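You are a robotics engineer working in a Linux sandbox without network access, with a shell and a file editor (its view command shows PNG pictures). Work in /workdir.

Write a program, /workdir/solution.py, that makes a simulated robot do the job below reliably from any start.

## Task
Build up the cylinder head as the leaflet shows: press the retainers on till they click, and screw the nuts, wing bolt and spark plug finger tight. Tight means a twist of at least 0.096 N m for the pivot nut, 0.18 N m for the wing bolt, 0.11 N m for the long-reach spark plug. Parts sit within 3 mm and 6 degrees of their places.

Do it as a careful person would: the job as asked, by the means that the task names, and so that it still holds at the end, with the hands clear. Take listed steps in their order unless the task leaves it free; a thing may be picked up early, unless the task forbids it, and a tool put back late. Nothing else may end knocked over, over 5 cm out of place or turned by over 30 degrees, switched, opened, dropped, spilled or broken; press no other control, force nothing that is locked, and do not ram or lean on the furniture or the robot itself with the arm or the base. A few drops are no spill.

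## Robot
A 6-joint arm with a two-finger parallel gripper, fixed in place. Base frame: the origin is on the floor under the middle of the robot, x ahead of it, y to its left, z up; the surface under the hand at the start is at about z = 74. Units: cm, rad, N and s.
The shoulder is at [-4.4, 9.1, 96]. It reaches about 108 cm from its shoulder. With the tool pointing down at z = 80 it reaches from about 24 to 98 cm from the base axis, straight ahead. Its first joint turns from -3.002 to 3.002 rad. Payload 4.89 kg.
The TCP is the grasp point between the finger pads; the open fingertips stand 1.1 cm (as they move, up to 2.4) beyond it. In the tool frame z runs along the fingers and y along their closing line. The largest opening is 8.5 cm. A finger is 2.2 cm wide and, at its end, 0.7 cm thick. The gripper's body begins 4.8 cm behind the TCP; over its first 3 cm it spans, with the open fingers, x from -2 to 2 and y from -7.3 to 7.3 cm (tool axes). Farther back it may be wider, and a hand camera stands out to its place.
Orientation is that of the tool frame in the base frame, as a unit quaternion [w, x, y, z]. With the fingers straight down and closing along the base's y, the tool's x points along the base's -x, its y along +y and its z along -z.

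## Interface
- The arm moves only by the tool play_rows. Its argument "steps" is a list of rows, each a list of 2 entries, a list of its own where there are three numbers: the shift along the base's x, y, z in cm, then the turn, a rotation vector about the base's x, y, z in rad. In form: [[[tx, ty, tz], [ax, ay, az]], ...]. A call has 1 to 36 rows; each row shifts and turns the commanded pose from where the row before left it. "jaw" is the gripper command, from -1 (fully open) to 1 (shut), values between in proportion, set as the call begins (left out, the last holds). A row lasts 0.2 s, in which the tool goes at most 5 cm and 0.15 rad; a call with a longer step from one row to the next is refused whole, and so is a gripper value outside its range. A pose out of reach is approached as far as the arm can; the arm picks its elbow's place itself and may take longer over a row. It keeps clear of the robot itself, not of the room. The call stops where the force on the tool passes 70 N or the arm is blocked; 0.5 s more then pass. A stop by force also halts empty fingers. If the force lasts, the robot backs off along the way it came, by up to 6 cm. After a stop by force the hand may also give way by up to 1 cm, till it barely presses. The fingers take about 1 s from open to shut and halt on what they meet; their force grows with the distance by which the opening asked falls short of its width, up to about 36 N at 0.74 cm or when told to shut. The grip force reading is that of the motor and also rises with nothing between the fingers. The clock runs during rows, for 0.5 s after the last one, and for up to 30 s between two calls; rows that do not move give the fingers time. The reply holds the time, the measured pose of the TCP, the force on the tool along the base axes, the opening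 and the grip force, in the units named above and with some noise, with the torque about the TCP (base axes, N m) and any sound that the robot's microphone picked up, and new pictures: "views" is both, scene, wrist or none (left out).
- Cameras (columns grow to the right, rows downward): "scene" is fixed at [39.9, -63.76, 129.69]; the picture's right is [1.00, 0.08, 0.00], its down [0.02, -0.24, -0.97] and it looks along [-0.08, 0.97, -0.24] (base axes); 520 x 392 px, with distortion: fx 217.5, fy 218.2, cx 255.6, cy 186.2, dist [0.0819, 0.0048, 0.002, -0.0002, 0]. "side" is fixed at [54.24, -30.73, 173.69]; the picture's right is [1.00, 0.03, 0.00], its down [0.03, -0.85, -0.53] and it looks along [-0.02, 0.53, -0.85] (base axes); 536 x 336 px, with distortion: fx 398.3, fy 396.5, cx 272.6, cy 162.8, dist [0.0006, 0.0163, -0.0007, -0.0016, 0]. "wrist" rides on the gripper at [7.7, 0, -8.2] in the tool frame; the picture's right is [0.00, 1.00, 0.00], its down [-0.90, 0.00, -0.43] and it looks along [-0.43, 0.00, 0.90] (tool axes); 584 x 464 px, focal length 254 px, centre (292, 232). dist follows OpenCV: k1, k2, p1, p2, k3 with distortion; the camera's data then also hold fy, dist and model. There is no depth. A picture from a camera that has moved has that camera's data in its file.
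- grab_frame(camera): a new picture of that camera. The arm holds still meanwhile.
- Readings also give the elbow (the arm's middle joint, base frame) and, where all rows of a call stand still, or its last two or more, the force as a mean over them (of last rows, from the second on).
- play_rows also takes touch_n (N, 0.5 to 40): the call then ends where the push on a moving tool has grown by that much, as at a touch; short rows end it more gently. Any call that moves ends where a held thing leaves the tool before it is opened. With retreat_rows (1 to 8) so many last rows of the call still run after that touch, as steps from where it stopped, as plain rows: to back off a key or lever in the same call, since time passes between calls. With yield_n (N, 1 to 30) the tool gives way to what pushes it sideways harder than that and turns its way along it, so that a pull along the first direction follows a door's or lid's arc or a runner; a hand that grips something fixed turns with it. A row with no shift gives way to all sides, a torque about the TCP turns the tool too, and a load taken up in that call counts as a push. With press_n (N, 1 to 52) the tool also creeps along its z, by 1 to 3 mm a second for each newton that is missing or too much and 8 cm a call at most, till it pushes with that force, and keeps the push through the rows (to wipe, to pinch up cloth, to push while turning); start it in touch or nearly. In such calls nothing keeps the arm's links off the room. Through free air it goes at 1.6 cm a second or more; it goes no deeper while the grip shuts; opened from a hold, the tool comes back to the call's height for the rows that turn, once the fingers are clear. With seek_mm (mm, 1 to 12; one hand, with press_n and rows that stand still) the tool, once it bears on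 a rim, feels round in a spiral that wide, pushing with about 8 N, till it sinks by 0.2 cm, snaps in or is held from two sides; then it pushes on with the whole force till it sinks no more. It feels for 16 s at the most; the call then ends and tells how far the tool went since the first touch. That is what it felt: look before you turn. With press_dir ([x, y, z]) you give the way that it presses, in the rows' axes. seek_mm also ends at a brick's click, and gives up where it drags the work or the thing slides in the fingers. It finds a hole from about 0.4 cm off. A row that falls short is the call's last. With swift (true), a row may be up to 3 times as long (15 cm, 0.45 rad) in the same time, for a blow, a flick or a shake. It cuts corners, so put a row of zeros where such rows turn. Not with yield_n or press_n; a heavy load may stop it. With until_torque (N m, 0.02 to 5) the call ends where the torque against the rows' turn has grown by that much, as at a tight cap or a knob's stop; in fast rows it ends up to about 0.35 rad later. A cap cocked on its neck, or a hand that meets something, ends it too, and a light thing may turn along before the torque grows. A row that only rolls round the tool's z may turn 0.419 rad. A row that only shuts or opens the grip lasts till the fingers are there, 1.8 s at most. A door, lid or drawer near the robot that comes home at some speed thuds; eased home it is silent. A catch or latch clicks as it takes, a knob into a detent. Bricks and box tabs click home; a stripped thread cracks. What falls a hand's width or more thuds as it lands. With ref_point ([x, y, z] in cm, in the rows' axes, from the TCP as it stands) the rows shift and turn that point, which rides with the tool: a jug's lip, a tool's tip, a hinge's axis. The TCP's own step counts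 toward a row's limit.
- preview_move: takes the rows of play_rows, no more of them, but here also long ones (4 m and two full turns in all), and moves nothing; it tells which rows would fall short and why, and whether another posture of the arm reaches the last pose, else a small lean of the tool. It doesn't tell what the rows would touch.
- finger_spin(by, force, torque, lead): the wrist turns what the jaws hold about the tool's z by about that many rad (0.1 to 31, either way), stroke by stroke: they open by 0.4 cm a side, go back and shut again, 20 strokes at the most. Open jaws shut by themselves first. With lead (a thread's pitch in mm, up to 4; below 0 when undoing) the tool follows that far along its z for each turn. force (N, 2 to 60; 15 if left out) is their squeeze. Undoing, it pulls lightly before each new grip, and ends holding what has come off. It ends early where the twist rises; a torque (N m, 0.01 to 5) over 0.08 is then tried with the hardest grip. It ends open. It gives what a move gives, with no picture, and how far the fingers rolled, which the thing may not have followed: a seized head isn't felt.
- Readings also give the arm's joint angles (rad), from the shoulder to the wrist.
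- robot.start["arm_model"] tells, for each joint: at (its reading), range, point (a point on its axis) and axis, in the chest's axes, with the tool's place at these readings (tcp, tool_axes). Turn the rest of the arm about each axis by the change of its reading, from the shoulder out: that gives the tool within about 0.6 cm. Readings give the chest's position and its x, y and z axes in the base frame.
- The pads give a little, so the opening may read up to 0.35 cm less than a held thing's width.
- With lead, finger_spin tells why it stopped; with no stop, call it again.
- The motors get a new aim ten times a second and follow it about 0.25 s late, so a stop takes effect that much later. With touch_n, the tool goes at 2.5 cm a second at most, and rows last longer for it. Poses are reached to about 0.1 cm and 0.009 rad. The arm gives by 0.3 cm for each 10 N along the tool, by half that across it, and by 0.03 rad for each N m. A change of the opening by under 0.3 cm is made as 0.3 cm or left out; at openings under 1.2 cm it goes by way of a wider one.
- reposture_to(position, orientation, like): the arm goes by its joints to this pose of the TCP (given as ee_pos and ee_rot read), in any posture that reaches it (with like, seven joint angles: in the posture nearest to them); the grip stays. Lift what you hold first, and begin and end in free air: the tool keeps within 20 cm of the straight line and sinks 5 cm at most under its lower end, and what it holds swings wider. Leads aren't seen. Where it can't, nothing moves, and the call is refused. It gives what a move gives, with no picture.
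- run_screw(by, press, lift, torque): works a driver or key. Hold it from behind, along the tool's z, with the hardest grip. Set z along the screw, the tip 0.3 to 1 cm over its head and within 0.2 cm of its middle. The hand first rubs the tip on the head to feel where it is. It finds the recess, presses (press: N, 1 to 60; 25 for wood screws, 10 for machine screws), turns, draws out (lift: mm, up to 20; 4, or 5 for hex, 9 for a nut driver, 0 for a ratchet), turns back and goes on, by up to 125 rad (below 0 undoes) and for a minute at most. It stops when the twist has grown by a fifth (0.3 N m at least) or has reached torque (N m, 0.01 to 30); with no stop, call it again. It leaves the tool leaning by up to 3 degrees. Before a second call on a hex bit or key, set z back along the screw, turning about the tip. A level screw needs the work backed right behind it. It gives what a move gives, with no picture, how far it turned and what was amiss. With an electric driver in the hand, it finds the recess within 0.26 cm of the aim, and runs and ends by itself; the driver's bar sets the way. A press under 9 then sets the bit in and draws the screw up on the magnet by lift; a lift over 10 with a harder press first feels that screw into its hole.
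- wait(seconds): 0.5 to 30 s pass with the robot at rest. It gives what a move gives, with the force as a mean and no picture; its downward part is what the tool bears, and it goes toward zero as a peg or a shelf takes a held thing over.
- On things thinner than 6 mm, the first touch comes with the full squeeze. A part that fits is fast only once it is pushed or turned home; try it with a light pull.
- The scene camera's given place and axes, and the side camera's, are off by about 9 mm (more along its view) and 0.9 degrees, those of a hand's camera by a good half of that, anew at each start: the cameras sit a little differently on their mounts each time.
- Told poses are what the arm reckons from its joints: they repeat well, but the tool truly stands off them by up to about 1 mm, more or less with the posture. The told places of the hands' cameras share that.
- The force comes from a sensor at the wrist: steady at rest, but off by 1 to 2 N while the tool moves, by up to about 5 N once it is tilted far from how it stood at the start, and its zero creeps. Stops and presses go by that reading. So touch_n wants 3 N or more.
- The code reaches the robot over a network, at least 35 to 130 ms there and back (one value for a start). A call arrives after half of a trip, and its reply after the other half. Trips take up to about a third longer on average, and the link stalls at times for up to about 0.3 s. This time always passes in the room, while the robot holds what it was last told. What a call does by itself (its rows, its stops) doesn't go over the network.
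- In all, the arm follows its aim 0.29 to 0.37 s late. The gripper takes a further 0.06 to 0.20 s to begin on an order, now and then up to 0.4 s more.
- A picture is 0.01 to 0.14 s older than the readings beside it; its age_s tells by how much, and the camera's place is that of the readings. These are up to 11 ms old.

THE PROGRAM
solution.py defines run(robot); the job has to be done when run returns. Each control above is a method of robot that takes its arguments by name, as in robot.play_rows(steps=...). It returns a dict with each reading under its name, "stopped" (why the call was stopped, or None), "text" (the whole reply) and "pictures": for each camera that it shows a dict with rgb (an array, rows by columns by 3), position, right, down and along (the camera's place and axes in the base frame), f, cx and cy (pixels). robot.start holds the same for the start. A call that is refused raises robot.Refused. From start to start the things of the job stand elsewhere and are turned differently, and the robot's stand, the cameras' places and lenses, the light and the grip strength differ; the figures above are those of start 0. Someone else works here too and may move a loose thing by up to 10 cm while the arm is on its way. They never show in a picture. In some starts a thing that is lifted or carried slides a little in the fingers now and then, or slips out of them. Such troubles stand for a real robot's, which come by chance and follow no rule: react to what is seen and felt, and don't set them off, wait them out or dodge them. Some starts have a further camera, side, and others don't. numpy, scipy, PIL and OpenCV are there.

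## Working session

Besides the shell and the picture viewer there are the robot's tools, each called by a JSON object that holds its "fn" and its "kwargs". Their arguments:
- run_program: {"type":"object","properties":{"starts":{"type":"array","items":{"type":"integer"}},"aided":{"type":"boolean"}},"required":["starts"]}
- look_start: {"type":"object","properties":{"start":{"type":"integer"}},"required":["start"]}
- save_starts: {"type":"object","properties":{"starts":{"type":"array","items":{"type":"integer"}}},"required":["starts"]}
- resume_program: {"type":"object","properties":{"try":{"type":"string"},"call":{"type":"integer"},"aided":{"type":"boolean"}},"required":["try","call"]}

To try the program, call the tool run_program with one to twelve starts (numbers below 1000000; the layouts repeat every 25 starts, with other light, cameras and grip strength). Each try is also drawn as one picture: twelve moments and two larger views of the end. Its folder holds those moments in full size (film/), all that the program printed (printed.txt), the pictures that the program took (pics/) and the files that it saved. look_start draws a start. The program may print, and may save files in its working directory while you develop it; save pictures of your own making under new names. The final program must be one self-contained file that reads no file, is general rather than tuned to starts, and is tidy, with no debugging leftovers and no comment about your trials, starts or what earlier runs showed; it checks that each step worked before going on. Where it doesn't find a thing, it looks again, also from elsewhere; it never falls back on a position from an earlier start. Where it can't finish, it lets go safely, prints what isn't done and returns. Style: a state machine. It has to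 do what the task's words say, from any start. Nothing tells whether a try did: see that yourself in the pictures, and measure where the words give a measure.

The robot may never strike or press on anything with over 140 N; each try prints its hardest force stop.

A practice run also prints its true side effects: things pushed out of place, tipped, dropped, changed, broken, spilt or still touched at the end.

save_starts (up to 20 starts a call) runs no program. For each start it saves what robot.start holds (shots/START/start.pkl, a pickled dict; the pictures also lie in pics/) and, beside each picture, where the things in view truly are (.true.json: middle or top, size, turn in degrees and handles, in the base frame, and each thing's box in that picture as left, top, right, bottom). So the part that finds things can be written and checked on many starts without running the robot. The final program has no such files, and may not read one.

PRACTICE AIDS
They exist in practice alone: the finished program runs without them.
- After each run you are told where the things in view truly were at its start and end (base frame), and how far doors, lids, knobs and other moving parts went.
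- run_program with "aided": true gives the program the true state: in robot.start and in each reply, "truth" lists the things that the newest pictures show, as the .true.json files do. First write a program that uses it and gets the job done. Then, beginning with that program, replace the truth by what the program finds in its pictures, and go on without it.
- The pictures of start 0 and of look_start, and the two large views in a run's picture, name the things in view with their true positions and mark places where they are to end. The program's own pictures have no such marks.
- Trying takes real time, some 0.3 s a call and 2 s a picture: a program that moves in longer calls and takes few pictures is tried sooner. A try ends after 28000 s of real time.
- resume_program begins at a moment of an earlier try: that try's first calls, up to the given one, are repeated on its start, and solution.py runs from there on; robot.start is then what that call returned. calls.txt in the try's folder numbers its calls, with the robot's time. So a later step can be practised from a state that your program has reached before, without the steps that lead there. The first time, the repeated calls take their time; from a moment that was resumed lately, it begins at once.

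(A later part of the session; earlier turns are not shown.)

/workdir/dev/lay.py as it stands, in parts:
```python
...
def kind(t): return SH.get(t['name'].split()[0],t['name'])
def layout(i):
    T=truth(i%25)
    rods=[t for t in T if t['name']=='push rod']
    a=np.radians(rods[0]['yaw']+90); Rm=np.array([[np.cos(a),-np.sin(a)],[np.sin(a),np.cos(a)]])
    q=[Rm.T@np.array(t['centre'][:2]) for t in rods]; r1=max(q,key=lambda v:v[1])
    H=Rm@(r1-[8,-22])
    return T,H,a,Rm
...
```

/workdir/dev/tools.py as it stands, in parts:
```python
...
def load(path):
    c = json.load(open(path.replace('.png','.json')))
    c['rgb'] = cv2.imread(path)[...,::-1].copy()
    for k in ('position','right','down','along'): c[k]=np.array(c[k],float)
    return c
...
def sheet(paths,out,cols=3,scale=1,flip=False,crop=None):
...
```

```bash
cd /workdir; cat src/30_bench.py src/40_planner.py; cat dev/aidlib.py dev/plan_test.py dev/lay.py
```

```text
# ---------------------------------------------------------------------------------------------
# What stands on the bench
# ---------------------------------------------------------------------------------------------

# Boxes (x0, x1, y0, y1, z0, z1) that cover each thing in its own frame. A part's frame has its
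# origin at the end that goes on first and its z upward when fitted. The head's frame has its origin
# on the table under the centre post, x toward the valves and the plug hole toward -y.
BOXES = {
    "spring": [(-1.15, 1.15, -1.15, 1.15, 0, 2.4)],
    "retainer": [(-1.2, 1.2, -1.2, 1.2, 0, 1.1)],
    "nut": [(-0.95, 0.95, -0.95, 0.95, 0, 1.2)],
    "rod": [(-0.3, 0.3, -0.3, 0.3, 0, 10.5)],
    "rocker": [(-3.1, 3.25, -0.75, 0.75, 0, 1.4), (-0.9, 0.9, -0.95, 0.95, 0, 1.4)],
    "gasket": [(-5.35, 5.35, -5.75, 5.75, 0, 0.3)],
    "cover": [(-5.3, 5.3, -5.7, 5.7, 0, 6.6), (-1.7, 1.7, -2.3, 2.3, 6.6, 8.1)],
    "bolt": [(-0.3, 0.3, -0.3, 0.3, 0, 8), (-1.8, 1.8, -0.9, 0.9, 7.9, 9.7)],
    "plug": [(-0.7, 0.7, -0.7, 0.7, 0, 8.1), (-1.1, 1.1, -1.1, 1.1, 1.9, 4.05)],
    "head": [(-6.9, 6.9, -12, 7.7, 0, 0.6), (-4.8, 4.8, -5.2, 5.2, 0, 10.8),
             (-5.35, 5.35, -5.75, 5.75, 8.8, 10), (-3.2, 3.2, -11.3, -5, 0, 8.5),
             (-3, 3, 5, 8, 2.5, 8.5), (-0.8, 0.8, -3.4, 3.4, 10, 16), (2, 3.2, -3.2, 3.2, 10, 13.5)]
            + [(x - 0.6, x + 0.6, y - 0.6, y + 0.6, 0, 1.2) for x in (-6.1, 6.1) for y in (-11.15, 6.8)],
    "rack": [(-1.6, 1.6, -9.9, 9.9, 0, 3)],
    "stand": [(-5.8, 5.8, -4, 4, 0, 1.4)],
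    "leaflet": [(0, 33, -21.3, 21.3, -25, 0.2)],
}
SHAFTS = ("rod", "bolt", "plug")
LEAFLET_SLOPE = 54 * DEG


class Thing:
    def __init__(self, kind, pose):
        self.kind, self.pose = kind, pose
        self.fitted = False
        boxes = np.array(BOXES[kind], float).reshape(-1, 3, 2)
        self.centres, self.halves = boxes.mean(2), (boxes[..., 1] - boxes[..., 0]) / 2
        self.local_middle = (boxes[..., 0].min(0) + boxes[..., 1].max(0)) / 2

    @property
    def middle(self):
        return apply(self.pose, self.local_middle)

    @property
    def upright(self):
        return self.pose[2, 2] > 0.95

    def points(self):
        """Points all over the thing's boxes, in its own frame."""
        grids = [itertools.product(*[np.linspace(c - h, c + h, int(h / 1.2) + 2)
                                     for c, h in zip(centre, half)])
                 for centre, half in zip(self.centres, self.halves)]
        return np.array([point for grid in grids for point in grid])

    def distance(self, points):
        """How far each point is from the thing; negative inside it."""
        local = (points - self.pose[:3, 3]) @ self.pose[:3, :3]
        excess = np.abs(local[..., None, :] - self.centres) - self.halves
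        return (np.linalg.norm(np.maximum(excess, 0), axis=-1)
                + np.minimum(excess.max(-1), 0)).min(-1)


class Bench:
    """The table's height and the things on it, as far as they have been found."""

    def __init__(self, table):
        self.table = table
        self.things = []

    def all(self, kind):
        return [thing for thing in self.things if thing.kind == kind]

    def loose(self, kind):
        return [thing for thing in self.all(kind) if not thing.fitted]

    @property
    def head(self):
        return self.all("head")[0]

    def distance(self, points, skip=()):
        """How far each point is from the nearest thing."""
        nearest = np.full(np.shape(points)[:-1], 99.0)
        for thing in self.things:
            if thing not in skip:
                nearest = np.minimum(nearest, thing.distance(points))
        return nearest


# ---------------------------------------------------------------------------------------------
# Planning: clearance, routes and grasps
# ---------------------------------------------------------------------------------------------

ARM_RADIUS = 5.5
TRAVEL_MARGIN = 1.8
APPROACH = 5.0


class Hold:
    """A way to take a part: a point between the pads and the closing line (None: any across its
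    axis), both in the part's frame, the width there, the fingertips' least height over what the
    part rests on, and whether the part can be fitted from this hold."""

    def __init__(self, point, closing, width, floor=0.15, depth=1.2, fits=False):
        self.point, self.closing = np.array(point, float), closing
        self.width, self.floor, self.depth, self.fits = width, floor, depth, fits


HOLDS = {
    "spring": [Hold((0, 0, 1.8), None, 2.3, depth=0.75, fits=True), Hold((0, 0, 1.2), None, 2.3)],
    "retainer": [Hold((0, 0, 0.7), None, 2.35, depth=0.45, fits=True),
                 Hold((0, 0, 0.55), None, 2.35)],
    "nut": [Hold((0, 0, 0.7), heading(k * 60 * DEG), 1.7, depth=0.45, fits=True) for k in range(3)]
           + [Hold((0, 0, 0.6), None, 1.96)],
    "rod": [Hold((0, 0, 9.7), None, 0.6, depth=1.0, fits=True), Hold((0, 0, 7.5), None, 0.6, 0.06),
            Hold((0, 0, 5.25), None, 0.6, 0.06)],
    "rocker": [Hold((0, 0, 0.8), (0, 1, 0), 1.9, depth=0.5, fits=True),
               Hold((0, 0, 0.7), (0, 1, 0), 1.9), Hold((0.05, 0, 0.7), (1, 0, 0), 6.35)],
    "gasket": [Hold((x, 0, 0.15), (1, 0, 0), 0.7, 0.05, 0.25, True) for x in (-5, 5)]
              + [Hold((0, y, 0.15), (0, 1, 0), 0.7, 0.05, 0.25, True) for y in (-5.4, 5.4)],
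    "cover": [Hold((0, 0, 7.5), (1, 0, 0), 3.35, depth=0.6, fits=True),
              Hold((0, 0, 7.5), (0, 1, 0), 4.6, depth=0.6, fits=True)],
    "bolt": [Hold((0, 0, 5.7), None, 0.6, fits=True), Hold((0, 0, 6.4), None, 0.6, 0.1),
             Hold((0, 0, 4.0), None, 0.6, 0.1)],
    "plug": [Hold((0, 0, 6.0), None, 1.2, fits=True), Hold((0, 0, 5.5), None, 1.2),
             Hold((0, 0, 3.4), None, 2.4), Hold((0, 0, 0.7), None, 1.4),
             Hold((0, 0, 4.05), (0, 0, 1), 8.1)],
}


class Grasp:
    def __init__(self, pose, hold, opening, direct, cost):
        self.pose, self.hold, self.opening = pose, hold, opening
        self.direct, self.cost = direct, cost


class Planner:
    def __init__(self, arm, bench):
        self.arm, self.bench = arm, bench
        self.kinematics = arm.kinematics

    def clearance(self, poses, opening, skip=(), load=None):
        """For each tool pose the room round the robot and the points it carries (tool frame);
        far below zero if the arm does not reach it."""
        poses = np.asarray(poses).reshape(-1, 4, 4)
        balls = [finger_balls(opening), BODY_BALLS]
        if load is not None:
            balls.append(np.c_[load, np.zeros(len(load))])
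        balls = np.vstack(balls)
        fine, _, _, links = self.kinematics.solve(poses)
        room = np.full(len(poses), -99.0)
        if fine.any():
            points = balls[:, :3] @ poses[fine, :3, :3].transpose(0, 2, 1) + poses[fine, None, :3, 3]
            points = np.concatenate([points, links[fine]], 1)
            radii = np.r_[balls[:, 3], np.full(links.shape[1], ARM_RADIUS)]
            over_table = points[..., 2] - self.bench.table + np.where(radii == 0, 0.6, 0)
            room[fine] = (np.minimum(self.bench.distance(points, skip), over_table) - radii).min(1)
        return room

    def sweep(self, a, b, step):
        """Poses from a to b on an arc round the base, with the wrist rolling the way that it can."""
        _, first, last, _ = self.kinematics.solve([a, b])
        ends = []
        for pose in (a, b):
            offset = pose[:3, 3] - self.kinematics.base
            tilt, yaw = tilt_and_yaw(pose)
            ends.append(np.r_[np.hypot(*offset[:2]), azimuth(offset), pose[2, 3], yaw, tilt])
        start, change = ends[0], ends[1] - ends[0]
        natural = (first[1] - first[0]) - (last[1] - last[0])
        change[3] = natural + wrap(change[3] - natural)
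        length = np.linalg.norm([change[0], change[1] * max(ends[0][0], ends[1][0]), change[2]])
        count = int(np.ceil(max(1, length / step, (abs(change[3]) + np.linalg.norm(change[4:])) / 0.14)))
        poses = []
        for share in np.arange(1, count + 1) / count:
            radius, angle, height, yaw, *tilt = start + share * change
            origin = self.kinematics.base * [1, 1, 0] + radius * heading(angle) + height * UP
            poses.append(frame(rot(tilt) @ hand(yaw), origin))
        return poses

    def route(self, goal, opening, skip=(), load=None):
        """Rows' poses from where the arm is to the goal: up, across and down."""
        start = self.arm.aim
        step = 4.0 if load is None else 3.0
        tight = min(0.2, self.clearance([start], opening, skip, load)[0] - 0.1)
        heights = self.bench.table + np.array([0, 9, 13, 17, 21, 25, 29, 34, 40])
        for pull, height in sorted(itertools.product((0, 8, 18), heights), key=lambda k: k[1] + 1.5 * k[0]):
            a, b = [shifted(pose, max(0, height - pose[2, 3]) * UP
                            - pull * heading(azimuth(pose[:3, 3] - self.kinematics.base)))
                    for pose in (start, goal)]
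            across = self.sweep(a, b, step)
            if self.clearance(across, opening, skip, load).min() < TRAVEL_MARGIN:
                continue
            if self.clearance(line(start, a, 2) + line(b, goal, 2), opening, skip, load).min() < tight:
                continue
            up = line(start, a, step) + [a] if not np.allclose(start, a) else []
            down = [b] + line(b, goal, step) if not np.allclose(goal, b) else []
            return up + across + down
        return None

    def grasp_pose(self, part, hold, rotation, opening):
        """The tool pose that has the hold's point between the pads, as deep as the table allows."""
        point = apply(part.pose, hold.point)
        across, closing, along = rotation.T
        sideways = -0.6 * np.clip(across[2] / 0.7, -1, 1) if part.kind in SHAFTS else 0.0
        overhang = (PAD_HALF_WIDTH * abs(across[2]) + sideways * across[2]
                    + (opening / 2 + PAD_THICKNESS) * abs(closing[2]))
        floor = self.bench.table + hold.floor
        depth = min(hold.depth, (point[2] - floor - overhang) / -along[2])
        if depth < 0.08:
            return None
        return frame(rotation, point - sideways * across - (fingertip(hold.width) - depth) * along)

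    def grasp_options(self, part, direct):
        """All grasps that fit the part's shape, whatever stands round it."""
        axis = part.pose[:3, 2]
        lying = abs(axis[2]) < 0.7
        for rank, hold in enumerate(HOLDS[part.kind]):
            if direct and not (hold.fits and (part.upright or part.kind in ("bolt", "plug"))):
                continue
            if hold.closing is not None:
                closing = part.pose[:3, :3] @ hold.closing
                yaws = azimuth(closing) + np.array([-90, 90]) * DEG
                if abs(closing[2]) > 0.35:
                    continue
            elif lying:
                yaws = azimuth(axis) + np.array([0] if direct else [0, np.pi])
            else:
                yaws = np.arange(24) * 15 * DEG
            if direct:
                tilts = [(lean, 0) for lean in ((45, 38, 30) if lying else (0,))]
            else:
                rolls = (0, 12, -12, 22, -22, 32, -32) if lying and hold.closing is None else (0,)
                tilts = itertools.product((0, 12, -12, 24, -24, 36, -36), rolls)
            for (lean, roll), yaw, spare in itertools.product(tilts, yaws, (1.6, 0.8)):
                opening = min(hold.width + spare, MAX_OPENING)
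                pose = self.grasp_pose(part, hold, hand(yaw, lean * DEG, roll * DEG), opening)
                if pose is not None:
                    awkward = (45 - lean) / 15 if direct and lying else (abs(lean) + 2 * abs(roll)) / 15
                    yield Grasp(pose, hold, opening, direct, awkward + 0.2 * rank + (spare < 1))

    def grasps(self, part, direct):
        """The grasps that have room, best first. A direct one lets the part be fitted at once."""
        options = list(self.grasp_options(part, direct))
        found = []
        for opening in {grasp.opening for grasp in options}:
            group = [grasp for grasp in options if grasp.opening == opening]
            room = np.full(len(group), 99.0)
            for rise in (0, 1.5, 3, APPROACH):
                alive = np.flatnonzero(room > 0.2)
                poses = [shifted(group[k].pose, rise * UP) for k in alive]
                room[alive] = np.minimum(room[alive], self.clearance(poses, opening, [part]))
            last = self.kinematics.solve([grasp.pose for grasp in group])[2]
            for grasp, spare, roll in zip(group, room, last):
                if spare > 0.2:
                    grasp.cost += 4 * max(0, 0.7 - spare) + 0.15 * abs(roll - self.arm.roll())
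                    found.append(grasp)
        return sorted(found, key=lambda grasp: grasp.cost)


KIND={'green':'spring','push':'rod','rocker':'rocker','cork':'gasket','red':'cover','spring':'retainer','pivot':'nut','wing':'bolt','long-reach':'plug','cylinder':'leaflet'}
def truth_thing(t):
    kind=KIND[t['name'].split()[0]]; c=np.array(t['centre'],float); yaw=t['yaw']*DEG; tilt=t['tilt']*DEG
    if kind=='leaflet':
        a=yaw+np.pi/2
        return Thing(kind,frame(rot(a*UP)@rot([0,-LEAFLET_SLOPE,0]),np.r_[c[:2],74]-9.65*heading(a)))
    if kind in('bolt','plug'): R=rot(yaw*UP)@rot([tilt,0,0])
    elif t['tilt']>20: R=rot(yaw*UP)@rot([tilt,0,0])
    elif kind in('rocker','gasket','cover'): R=rot((yaw+np.pi/2)*UP)
    else: R=rot(yaw*UP)
    th=Thing(kind,frame(R,c))
    mid=th.local_middle.copy()
    if kind=='rocker': mid[0]=0.05
    th.pose=frame(R,c-R@mid)
    if th.upright and abs(th.pose[2,3]-74)<0.12: th.pose[2,3]=74
    return th
def fixtures(things):
    rods=[t for t in things if t['name']=='push rod']
    a=(rods[0]['yaw']+90)*DEG; R=rot(a*UP)
    r1=max([R.T@np.array(t['centre']) for t in rods],key=lambda v:v[1])
    H=frame(R,np.r_[(R@(r1-[8,-22,0]))[:2],74])
    return [Thing('head',H),Thing('rack',H@level(8,-29.4,0)),Thing('stand',H@level(-7,21,0))]
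import sys,time,pickle; sys.path.insert(0,'dev')
import glob
for f in sorted(glob.glob('src/[1-4]*.py'))+['dev/aidlib.py']: exec(open(f).read())
from m3 import truth
class Rb: pass
for i in range(25):
    rb=Rb(); rb.start=pickle.load(open(f'shots/{i}/start.pkl','rb'))
    arm=Arm(rb); b=Bench(74); T=truth(i)
    b.things=fixtures(T)+[truth_thing(t) for t in T]
    P=Planner(arm,b); out=[]; t0=time.time()
    for k in ('spring','retainer','rod','rocker','nut','gasket','cover','bolt','plug'):
        for p in b.all(k):
            g=P.grasps(p,True)
            if not g:
                g=P.grasps(p,False)
                q=apply(inverse(b.head.pose),p.middle)
                out.append(f"{k}({q[0]:.0f},{q[1]:.0f}) r{np.hypot(*p.middle[:2]):.0f}:"+(f"{len(g)} c{g[0].cost:.1f} w{g[0].hold.width}" if g else 'NONE'))
            b.things.remove(p)
    print(i,'%.1fs'%(time.time()-t0),out)
import sys; sys.path.insert(0,'dev')
from m3 import *
SH={'green':'spring','push':'rod','rocker':'rocker','cork':'gasket','red':'cover','spring':'retainer','pivot':'nut','wing':'bolt','long-reach':'plug','cylinder':'leaflet'}
def kind(t): return SH.get(t['name'].split()[0],t['name'])
def layout(i):
    T=truth(i%25)
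    rods=[t for t in T if t['name']=='push rod']
    a=np.radians(rods[0]['yaw']+90); Rm=np.array([[np.cos(a),-np.sin(a)],[np.sin(a),np.cos(a)]])
    q=[Rm.T@np.array(t['centre'][:2]) for t in rods]; r1=max(q,key=lambda v:v[1])
    H=Rm@(r1-[8,-22])
    return T,H,a,Rm
if __name__=='__main__':
    for i in range(25):
        T,H,a,Rm=layout(i)
        s=f'{i} H({H[0]:.0f},{H[1]:.0f}) {np.degrees(a):.0f}: '
        for t in sorted(T,key=kind):
            k=kind(t)
            if k in('rod','gasket','leaflet'): continue
            v=Rm.T@(np.array(t['centre'][:2])-H)
            s+=f"{k[:3]}({v[0]:.0f},{v[1]:.0f}"+(f",{(t['yaw']-np.degrees(a)+180)%360-180:.0f}" if k in('bolt','plug','rocker') else '')+') '
        print(s)
    print(T[0])
```

```bash
cd /workdir; cat dev/xbase.py dev/tools.py dev/ba.py dev/m3.py dev/m4.py; cat dev/x11.py; cat dev/x12.py
```

```text
import numpy as np, cv2, pickle
from scipy.spatial.transform import Rotation as Rot

def R_of(q): return Rot.from_quat([q[1],q[2],q[3],q[0]]).as_matrix()
DOWN = np.diag([-1.,1,-1])
def Rz(a): return Rot.from_rotvec([0,0,a]).as_matrix()
Z3=[[0,0,0],[0,0,0]]
class X:
    def __init__(s, robot):
        s.robot=robot; s.r=robot.start; s.n=0
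    @property
    def p(s): return np.array(s.r['ee_pos'],float)
    @property
    def R(s): return R_of(s.r['ee_rot'])
    def log(s,tag=''):
        r=s.r
        skip=('joint','elbow','chest','ee_rot')
        print(tag, ' | '.join(l for l in r['text'].split('\n') if not l.startswith(skip)), '| STOP', r['stopped'])
    def rows(s, rows, tag='', **kw):
        s.r = s.robot.play_rows(steps=[[list(map(float,a)),list(map(float,b))] for a,b in rows], **kw); s.log(tag); return s.r
    def goto(s, p, R=None, v=4.5, tag='', still=2, **kw):
        if R is None: R=s.R
        rv = Rot.from_matrix(R @ s.R.T).as_rotvec(); d = np.array(p)-s.p
        n = int(max(1, np.ceil(max(np.linalg.norm(d)/v, np.linalg.norm(rv)/0.14))))
        rows = [[d/n, rv/n]]*n + [Z3]*still
        while rows:
            k = dict(kw)
            if len(rows)>36: k.pop('views',None)
            s.rows(rows[:36], tag, **k); rows = rows[36:]
            if s.r['stopped']: break
        return s.r
    def jaw(s,w,n=6,**kw):
        return s.rows([Z3]*n,'jaw %.2f'%w,jaw=float(np.clip(1-2*w/8.5,-1,1)),**kw)
    def campose(s,pos, along, right):
        along = np.array(along,float); along/=np.linalg.norm(along)
        right = np.array(right,float); right -= along*(right@along); right/=np.linalg.norm(right)
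        down = np.cross(along,right)
        C = np.array([right,down,along]).T
        Ct = np.array([[0,1,0],[-0.9031,0,-0.4294],[-0.4294,0,0.9031]]).T
        R = C @ Ct.T
        return np.array(pos) - R @ np.array([7.7,0,-8.2]), R
    def camview(s,pos, along, right):
        return s.goto(*s.campose(pos,along,right),views='wrist')
    def lookat(s,P,dist,along,right):
        along=np.array(along,float); along/=np.linalg.norm(along)
        return s.camview(np.array(P)-along*dist,along,right)
    def fine(s,p,R=None,n=3,**kw):
        if R is None: R=s.R
        s.goto(p,R)
        for i in range(n):
            if np.linalg.norm(s.p-p)<0.025: break
            s.goto(p,R,tag='fine')
        if kw: s.rows([Z3],**kw)
    def down(s,d,step=0.1,**kw):
        n=int(np.ceil(abs(d)/step))
        return s.rows([[[0,0,-d/n],[0,0,0]]]*n,'down',**kw)
    def truth(s,name):
        r=s.rows([Z3],views='both')
        for t in r.get('truth',[]):
            if name in t['name']: print('TRUTH',t['name'],t['centre'],t['yaw'],t['tilt'])
    def pick(s,xy,ztip,w,yaw=0,jaw=1):
        R=Rz(yaw)@DOWN
        s.goto([s.p[0],s.p[1],max(s.p[2],100)]); s.goto([*xy,100],R,jaw=1-2*w/8.5)
        s.fine(np.array([*xy,ztip+2.44+3.5]),R,views='wrist')
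        s.goto([*xy,ztip+2.44],R,v=1,touch_n=8)
        s.rows([Z3]*4,'grip',jaw=jaw,views='wrist')
        s.goto([*xy,100],R,views='wrist')
import numpy as np, cv2, json, glob, pickle
def load(path):
    c = json.load(open(path.replace('.png','.json')))
    c['rgb'] = cv2.imread(path)[...,::-1].copy()
    for k in ('position','right','down','along'): c[k]=np.array(c[k],float)
    return c
def ray(c,u,v):
    d = c['along'] + c['right']*(u-c['cx'])/c['f'] + c['down']*(v-c['cy'])/c['f']
    return d/np.linalg.norm(d)
def proj(c,P):
    d=np.asarray(P,float)-c['position']
    z=d@c['along']
    return np.stack([c['cx']+c['f']*(d@c['right'])/z, c['cy']+c['f']*(d@c['down'])/z],-1)
def onz(c,u,v,z):
    d=ray(c,u,v); return c['position']+d*(z-c['position'][2])/d[2]
def tri(obs):
    A=np.zeros((3,3)); b=np.zeros(3)
    for c,u,v in obs:
        d=ray(c,u,v); M=np.eye(3)-np.outer(d,d); A+=M; b+=M@c['position']
    P=np.linalg.solve(A,b)
    return P,[np.round(proj(c,P)-[u,v],1) for c,u,v in obs]
def sheet(paths,out,cols=3,scale=1,flip=False,crop=None):
    ims=[]
    for p in paths:
        im=cv2.imread(p)
        if crop: im=im[crop[1]:crop[3],crop[0]:crop[2]]
        if flip: im=im[::-1,::-1]
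        im=cv2.resize(im,None,fx=scale,fy=scale,interpolation=cv2.INTER_CUBIC)
        cv2.putText(im,p.split('/')[-1][:-4],(5,18),0,0.6,(0,255,255),2)
        ims.append(im)
    h=max(i.shape[0] for i in ims); w=max(i.shape[1] for i in ims)
    rows=-(-len(ims)//cols)
    S=np.zeros((rows*h,cols*w,3),np.uint8)
    for k,im in enumerate(ims): S[k//cols*h:k//cols*h+im.shape[0],k%cols*w:k%cols*w+im.shape[1]]=im
    cv2.imwrite(out,S)
import sys; sys.path.insert(0,'dev')
from tools import *
from scipy.spatial.transform import Rotation as Rot
from scipy.optimize import least_squares
def camR(c):
    M=np.array([c['right'],c['down'],c['along']]).T
    u,_,vt=np.linalg.svd(M); return u@vt
def corrected(c,x):
    R=camR(c); d=dict(c)
    d['position']=c['position']+R@x[:3]
    R2=R@Rot.from_rotvec(x[3:6]).as_matrix()
    d['right'],d['down'],d['along']=R2.T
    if len(x)>6: d['f']=c['f']*(1+x[6])
    return d
def rays(c,uv,k1=0):
    n=(uv-[c['cx']-0.5,c['cy']-0.5])/c['f']
    n=n*(1+k1*(n**2).sum(1,keepdims=True))
    d=c['along']+n[:,:1]*c['right']+n[:,1:]*c['down']
    return d/np.linalg.norm(d,axis=1,keepdims=True)
def epi(a,b,ua,ub,k1=0):
    ra,rb=rays(a,ua,k1),rays(b,ub,k1)
    t=b['position']-a['position']; t/=np.linalg.norm(t)
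    na=np.cross(t,ra); nb=np.cross(t,rb)
    return 254*(na*rb).sum(1)/np.sqrt((na**2).sum(1)+(nb**2).sum(1))
def calib(paths,extra=False):
    C=[load(p) for p in paths]
    sift=cv2.SIFT_create(contrastThreshold=0.015,enable_precise_upscale=True)
    F=[]
    for c in C:
        g=cv2.cvtColor(c['rgb'],cv2.COLOR_RGB2GRAY)
        m=np.full(g.shape,255,np.uint8); m[285:,:215]=0; m[285:,370:]=0
        k,d=sift.detectAndCompute(g,m); F.append((np.array([p.pt for p in k]),d))
    M=[]
    bf=cv2.BFMatcher()
    for i in range(len(C)):
        for j in range(i):
            if np.linalg.norm(C[i]['position']-C[j]['position'])<3: continue
            m=[a for a,b in bf.knnMatch(F[i][1],F[j][1],k=2) if a.distance<0.7*b.distance]
            if len(m)<8: continue
            ua=F[i][0][[a.queryIdx for a in m]]; ub=F[j][0][[a.trainIdx for a in m]]
            ok=abs(epi(C[i],C[j],ua,ub))<10
            if ok.sum()>8: M.append((i,j,ua[ok],ub[ok]))
    def res(x):
        D=[corrected(c,x) for c in C]
        return np.concatenate([epi(D[i],D[j],a,b,x[7] if len(x)>7 else 0) for i,j,a,b in M])
    x=np.zeros(8 if extra else 6)
    for s in (3,1,0.4):
        r=least_squares(res,x,loss='cauchy',f_scale=s,x_scale=[1,1,1,.02,.02,.02,.01,.01][:len(x)]); x=r.x
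    e=res(x)
    print(len(M),len(e),np.round(x,4),'med',np.median(abs(e)),'before',np.median(abs(res(x*0))))
    return x
if __name__=='__main__':
    P=sorted(glob.glob(sys.argv[1]+'/pics/*wrist.png'))
    calib(P); calib(P,True); calib(P[13:]); calib(P[13:],True)
from tools import *
def truth(i):
    T={}
    for f in glob.glob(f'shots/{i}/pics/*.true.json'):
        for t in json.load(open(f))['things']: T[(t['name'],tuple(t['centre']))]=t
    return list(T.values())
if __name__=='__main__':
  img=np.full((900,1300,3),255,np.uint8)
  col={'gr':(0,160,0),'pu':(255,0,0),'ro':(0,180,220),'co':(0,100,200),'re':(0,0,255),'sp':(0,0,0),'pi':(130,130,130),'wi':(200,0,200),'lo':(200,200,0),'cy':(0,0,0)}
  for i in range(25):
    T=truth(i)
    rods=[t for t in T if t['name']=='push rod']
    a=np.radians(rods[0]['yaw']+90); Rm=np.array([[np.cos(a),-np.sin(a)],[np.sin(a),np.cos(a)]])
    q=[Rm.T@np.array(t['centre'][:2]) for t in rods]; r1=max(q,key=lambda v:v[1])
    g=[t for t in T if t['name'].startswith('cork')][0]; gq=Rm.T@np.array(g['centre'][:2])
    cv=[t for t in T if t['name'].startswith('red')][0]; cq=Rm.T@np.array(cv['centre'][:2])
    s=pickle.load(open(f'shots/{i}/start.pkl','rb'))
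    print(i,'yaw',rods[0]['yaw']+90,'rod1',np.round(r1,1),'gasket',np.round(gq-r1,1),g['yaw']-rods[0]['yaw'],'cover',np.round(cq-r1,1),'ee',np.round(Rm.T@s['ee_pos'][:2]-r1,0),'rmax %.0f rmin %.0f'%(max(np.hypot(*t['centre'][:2]) for t in T if t['name'][:2]!='cy'),min(np.hypot(*t['centre'][:2]) for t in T)))
    for t in T:
        v=Rm.T@np.array(t['centre'][:2])-r1
        P=(int(800-v[1]*10),int(300-v[0]*10))
        cv2.circle(img,P,4,col[t['name'][:2]],-1)
  for k in range(-60,80,10):
    cv2.line(img,(800-k*10,0),(800-k*10,900),(220,220,220)); cv2.line(img,(0,300-k*10),(1300,300-k*10),(220,220,220))
  cv2.imwrite('/tmp/b.png',img)
from ba import *
x=np.array([-0.3824,-0.2573,0.7706,0.0088,0.0070,0.0001])
def L(r,n): return corrected(load(f'runs/{r}/pics/{n:03d}_wrist.png'),x)
def ortho(c,O,ang,rx,ry,S,gain=1.0):
    a=np.radians(ang); e1=np.array([np.cos(a),np.sin(a),0]); e2=np.array([-np.sin(a),np.cos(a),0])
    X,Y=np.meshgrid(np.arange(-rx,rx,1/S),np.arange(ry,-ry,-1/S))
    uv=(proj(c,np.array(O)+X[...,None]*e1+Y[...,None]*e2)-0.5).astype(np.float32)
    im=np.clip(cv2.remap(c['rgb'],uv[...,0],uv[...,1],cv2.INTER_CUBIC)*gain,0,255).astype(np.uint8)
    for k in range(-int(rx),int(rx)+1):
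        for j in range(-int(ry),int(ry)+1):
            cv2.drawMarker(im,(int((k+rx)*S),int((ry-j)*S)),(0,255,0) if k or j else (0,255,255),cv2.MARKER_CROSS,5)
    return im
if __name__=='__main__':
  r='013_start1'
  A=[ortho(L(r,284),[79.8,-23,74.5],-96,6,2.5,70),ortho(L(r,286),[78.6,-62.1,75.0],164,6,2.5,70)]
  B=[ortho(L(r,287),[78.6,-62.1,75.0],164,6,2.5,70),ortho(L('011_start1',209),[64.6,-39.4,75.4],186,6,2.5,70)]
  Cc=[ortho(L(r,281),[81.6,6.3,82.1],118,6,6,70),ortho(L(r,276),[64,1,75.7],90,6,6,70)]
  cv2.imwrite('/tmp/a.png',np.vstack([np.hstack(A),np.hstack(B),np.hstack(Cc)])[...,::-1])
def yaw(x): return np.arctan2(x.R[1,1],x.R[0,1])
def run(robot):
    x=X(robot)
    x.jaw(3.2)
    x.goto(x.p+[0,0,8],v=1.5)
    x.rows([[[0,0,0],[0,0,0.35]]]*8+[Z3])
    lam=np.radians(12)
    A=np.array([61.02,-18.97,74+10.05])
    def pose(th):
        R=Rz(th)@Rot.from_rotvec([lam,0,0]).as_matrix()@Rz(np.pi/2)@DOWN
        return A-1.9*R[:,2],R
    p,R=pose(np.radians(28))
    x.goto(p+[0,0,6],R)
    x.goto(p,R,v=0.5,touch_n=4,views='wrist')
    x.truth('plug')
    for s in range(2):
        print('open',x.r['torque'])
        x.jaw(0)
        th=28
        for k in range(28):
            ref=A-x.p
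            x.r=robot.play_rows(steps=[[[0,0,0],[0,0,-np.radians(2)]]]+[Z3]*2,ref_point=list(map(float,ref))); th-=2
            print(th,x.r['torque'],x.r['width'],x.r['stopped'],'heard' in x.r['text'],x.r['wrist_force'])
            if x.r['torque'][2]>0.33: break
        x.truth('plug')
        x.jaw(3.2)
        x.truth('plug')
        if th>-28: break
        x.goto(p,R)
def lean(az,lam):
    e=np.array([np.cos(az),np.sin(az),0]); up=np.array([0,0,1.])
    z=-np.cos(lam)*up+np.sin(lam)*e; xx=np.cos(lam)*e+np.sin(lam)*up
    return np.array([xx,np.cross(z,xx),z]).T
def T_(x,name):
    r=x.rows([Z3],views='both')
    return [t for t in r['truth'] if name in t['name']][0]
def run(robot):
    x=X(robot)
    H=np.array([61.05,-9.97,74])
    x.jaw(4.5)
    x.goto(x.p+[0,0,8],v=1.5)
    x.truth('bolt')
    x.goto([50,-40,104],DOWN)
    t=T_(x,'plug'); az=np.radians(t['yaw']+90); lam=np.radians(45)
    e=np.array([np.cos(az),np.sin(az),0])
    C=np.array(t['centre']); C[2]=75.05
    ax=e
    tip=C+4.05*ax
    R=lean(az,lam)
    corner=C-2.0*e; corner[2]=74.15
    P=corner+1.1*R[:,0]-2.44*R[:,2]
    x.goto([P[0],P[1],96],R,jaw=1-2*3/8.5,views='wrist')
    x.goto(P+[0,0,4],R,views='wrist')
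    x.goto(P,R,v=0.5,touch_n=4)
    x.jaw(0,views='both')
    tip_t=x.R.T@(tip-x.p); ax_t=x.R.T@ax
    x.goto(P+[0,0,3],R,v=1)
    x.goto(P+[0,0,16],R,views='both')
    x.truth('plug')
    R2=lean(np.pi,-(np.pi/2-lam))
    hole=H+[8,-36.6,3]
    x.goto(hole+[0,0,10]-R2@tip_t,R2,views='both')
    x.truth('plug')
    x.goto(hole+[0,0,0.6]-R2@tip_t,R2,v=1.5,touch_n=4,views='wrist')
    x.truth('plug')
    x.down(3.8,0.12,touch_n=4,views='wrist')
    x.truth('plug')
    x.jaw(3)
    x.truth('plug')
    x.goto(x.p-6*x.R[:,2],v=1,views='wrist')
    x.goto([66,-46,98],DOWN)
    t=T_(x,'plug'); print('TRUTH',t)
    R=Rz(np.pi/2)@DOWN
    P=np.array([69.05,-46.57,t['centre'][2]+1.5+2.44])
    x.goto(P+[0,0,5],R,views='wrist')
    x.goto(P,R,v=0.5,touch_n=4,views='wrist')
    x.jaw(0,views='wrist')
    x.truth('plug')
    x.goto(P+[0,0,3],R,v=0.5)
    x.goto([P[0],P[1],98],R,views='wrist')
    x.goto([H[0],H[1]-8.95,98],R,views='wrist')
    x.truth('plug')
    x.goto([H[0],H[1]-8.95,74+9+4.05+1.5+2.44],R,v=1,views='wrist',touch_n=4)
    x.down(2.5,0.08,touch_n=4,views='wrist')
    x.truth('plug')
```

View /workdir/start0/pics/000_wrist.png

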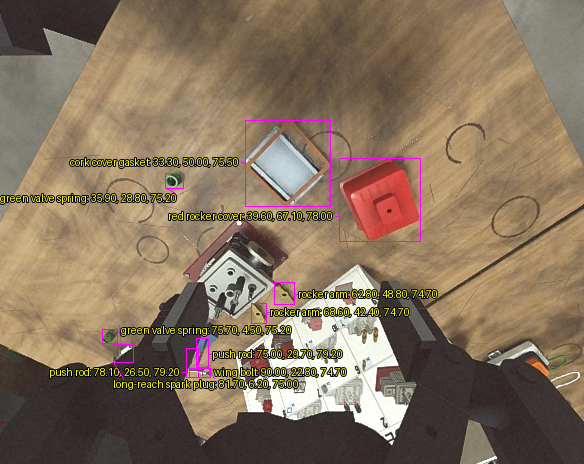

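View /workdir/start0/pics/000_scene.png

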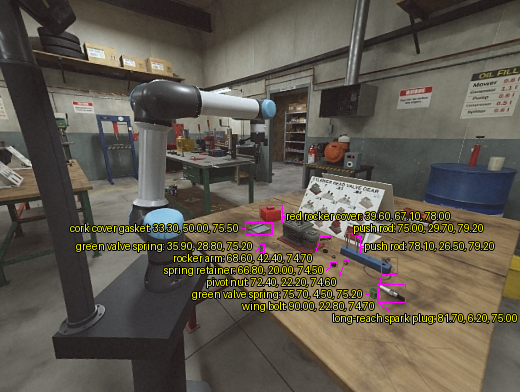

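View /workdir/start0/pics/000_side.png

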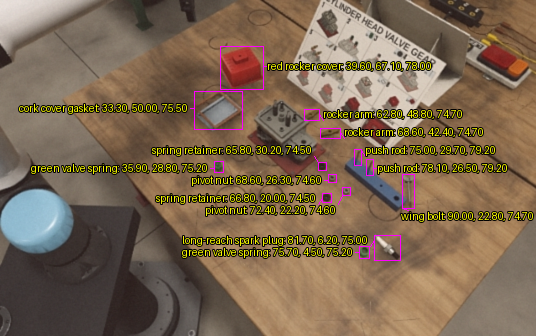

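```bash
cd /workdir; cat > /tmp/q.py <<'E'
import sys,pickle; sys.path.insert(0,'dev')
from lay import *
for i in range(25):
    T,H,a,Rm=layout(i)
    s=pickle.load(open(f'shots/{i}/start.pkl','rb'))
    p=np.array(s['ee_pos']); az=lambda v: np.degrees(np.arctan2(v[1],v[0]))
    A=[az(t['centre']) for t in T if kind(t)!='leaflet']; R=[np.hypot(*t['centre'][:2]) for t in T if kind(t)!='leaflet']
    print(i,'start r%.0f az%.0f z%.0f'%(np.hypot(*p[:2]),az(p),p[2]),'rel',np.round(Rm.T@(p[:2]-H)),'head r%.0f az%.0f yaw%.0f'%(np.hypot(*H),az(H),np.degrees(a)),'az %.0f..%.0f r %.0f..%.0f'%(min(A),max(A),min(R),max(R)),np.round(s['ee_rot'],2),s['joint angles'][0],s['joint angles'][-1])
E
python /tmp/q.py; python - <<'E'
import sys; sys.path.insert(0,'/workdir/dev')
from tools import *
sheet([f'/workdir/shots/{i}/pics/'+sorted(x.split('/')[-1] for x in glob.glob(f'/workdir/shots/{i}/pics/*wrist.png'))[0] for i in range(25)],'/tmp/a.png',5,0.6)
E
```

```text
0 start r60 az57 z113 rel [-7. 23.] head r67 az36 yaw45 az 3..59 r 46..93 [0. 0. 1. 0.] 0.85 0.852
1 start r54 az-25 z109 rel [-23.  -3.] head r74 az-16 yaw0 az -43..4 r 59..102 [ 0. -0.  1. -0.] -0.778 -0.778
2 start r44 az-50 z110 rel [-33. -29.] head r61 az-5 yaw0 az -46..17 r 42..90 [ 0.  0.  1. -0.] -1.323 -1.319
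3 start r63 az10 z113 rel [ 1. 21.] head r62 az-9 yaw0 az -48..11 r 40..89 [0. 0. 1. 0.] -0.042 -0.042
4 start r47 az11 z115 rel [-27. -31.] head r66 az49 yaw45 az 12..69 r 51..90 [0. 0. 1. 0.] -0.106 -0.105
5 start r62 az-5 z109 rel [-26. -48.] head r66 az45 yaw45 az 13..69 r 52..87 [0. 0. 1. 0.] -0.34 -0.34
6 start r60 az56 z114 rel [-12.  16.] head r71 az41 yaw45 az 3..59 r 59..100 [0. 0. 1. 0.] 0.819 0.819
7 start r45 az52 z115 rel [-32.   5.] head r76 az45 yaw45 az 20..62 r 57..94 [-0.  0.  1. -0.] 0.689 0.689
8 start r56 az2 z112 rel [-5. 12.] head r62 az-9 yaw0 az -39..13 r 44..92 [0. 0. 1. 0.] -0.23 -0.23
9 start r62 az8 z114 rel [0. 9.] head r61 az0 yaw0 az -36..21 r 46..82 [ 0. -0.  1. -0.] -0.077 -0.08
10 start r64 az-28 z113 rel [ -4. -25.] head r61 az-5 yaw0 az -34..17 r 42..92 [ 0. -0.  1.  0.] -0.761 -0.763
11 start r56 az-16 z112 rel [-7. -6.] head r62 az-9 yaw0 az -51..12 r 52..95 [ 0. -0.  1. -0.] -0.588 -0.59
12 start r59 az-1 z115 rel [-30. -38.] head r71 az41 yaw45 az 3..62 r 57..87 [0. 0. 1. 0.] -0.284 -0.284
13 start r51 az-2 z116 rel [-36. -22.] head r73 az33 yaw45 az -0..50 r 55..95 [ 0.  0.  1. -0.] -0.33 -0.33
14 start r58 az77 z110 rel [-17.  25.] head r66 az49 yaw45 az 8..70 r 44..88 [0. 0. 1. 0.] 1.201 1.201
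15 start r56 az-14 z107 rel [-7. -4.] head r62 az-9 yaw0 az -47..12 r 43..91 [ 0. -0.  1.  0.] -0.555 -0.555
16 start r44 az35 z116 rel [-22.  -3.] head r66 az41 yaw45 az 2..62 r 42..84 [0. 0. 1. 0.] 0.358 0.36
17 start r56 az18 z108 rel [-21. -25.] head r71 az45 yaw45 az 17..63 r 41..90 [0. 0. 1. 0.] 0.084 0.084
18 start r51 az45 z110 rel [-20.   5.] head r71 az41 yaw45 az 3..59 r 47..97 [0. 0. 1. 0.] 0.583 0.581
19 start r53 az21 z115 rel [-23.  -6.] head r73 az33 yaw45 az -0..51 r 58..99 [ 0.  0.  1. -0.] 0.133 0.133
20 start r56 az-10 z112 rel [ -6. -15.] head r61 az5 yaw0 az -30..26 r 43..78 [ 0. -0.  1. -0.] -0.464 -0.464
21 start r56 az-5 z108 rel [-30. -38.] head r66 az41 yaw45 az 4..59 r 51..98 [ 0. -0.  1.  0.] -0.374 -0.375
22 start r56 az10 z113 rel [-20. -32.] head r66 az45 yaw45 az 12..65 r 48..85 [0. 0. 1. 0.] -0.068 -0.068
23 start r56 az-9 z110 rel [-6.  6.] head r63 az-14 yaw0 az -51..9 r 54..96 [ 0.  0.  1. -0.] -0.456 -0.456
24 start r56 az-4 z116 rel [-35. -43.] head r71 az45 yaw45 az 9..64 r 48..102 [0. 0. 1. 0.] -0.358 -0.358
```

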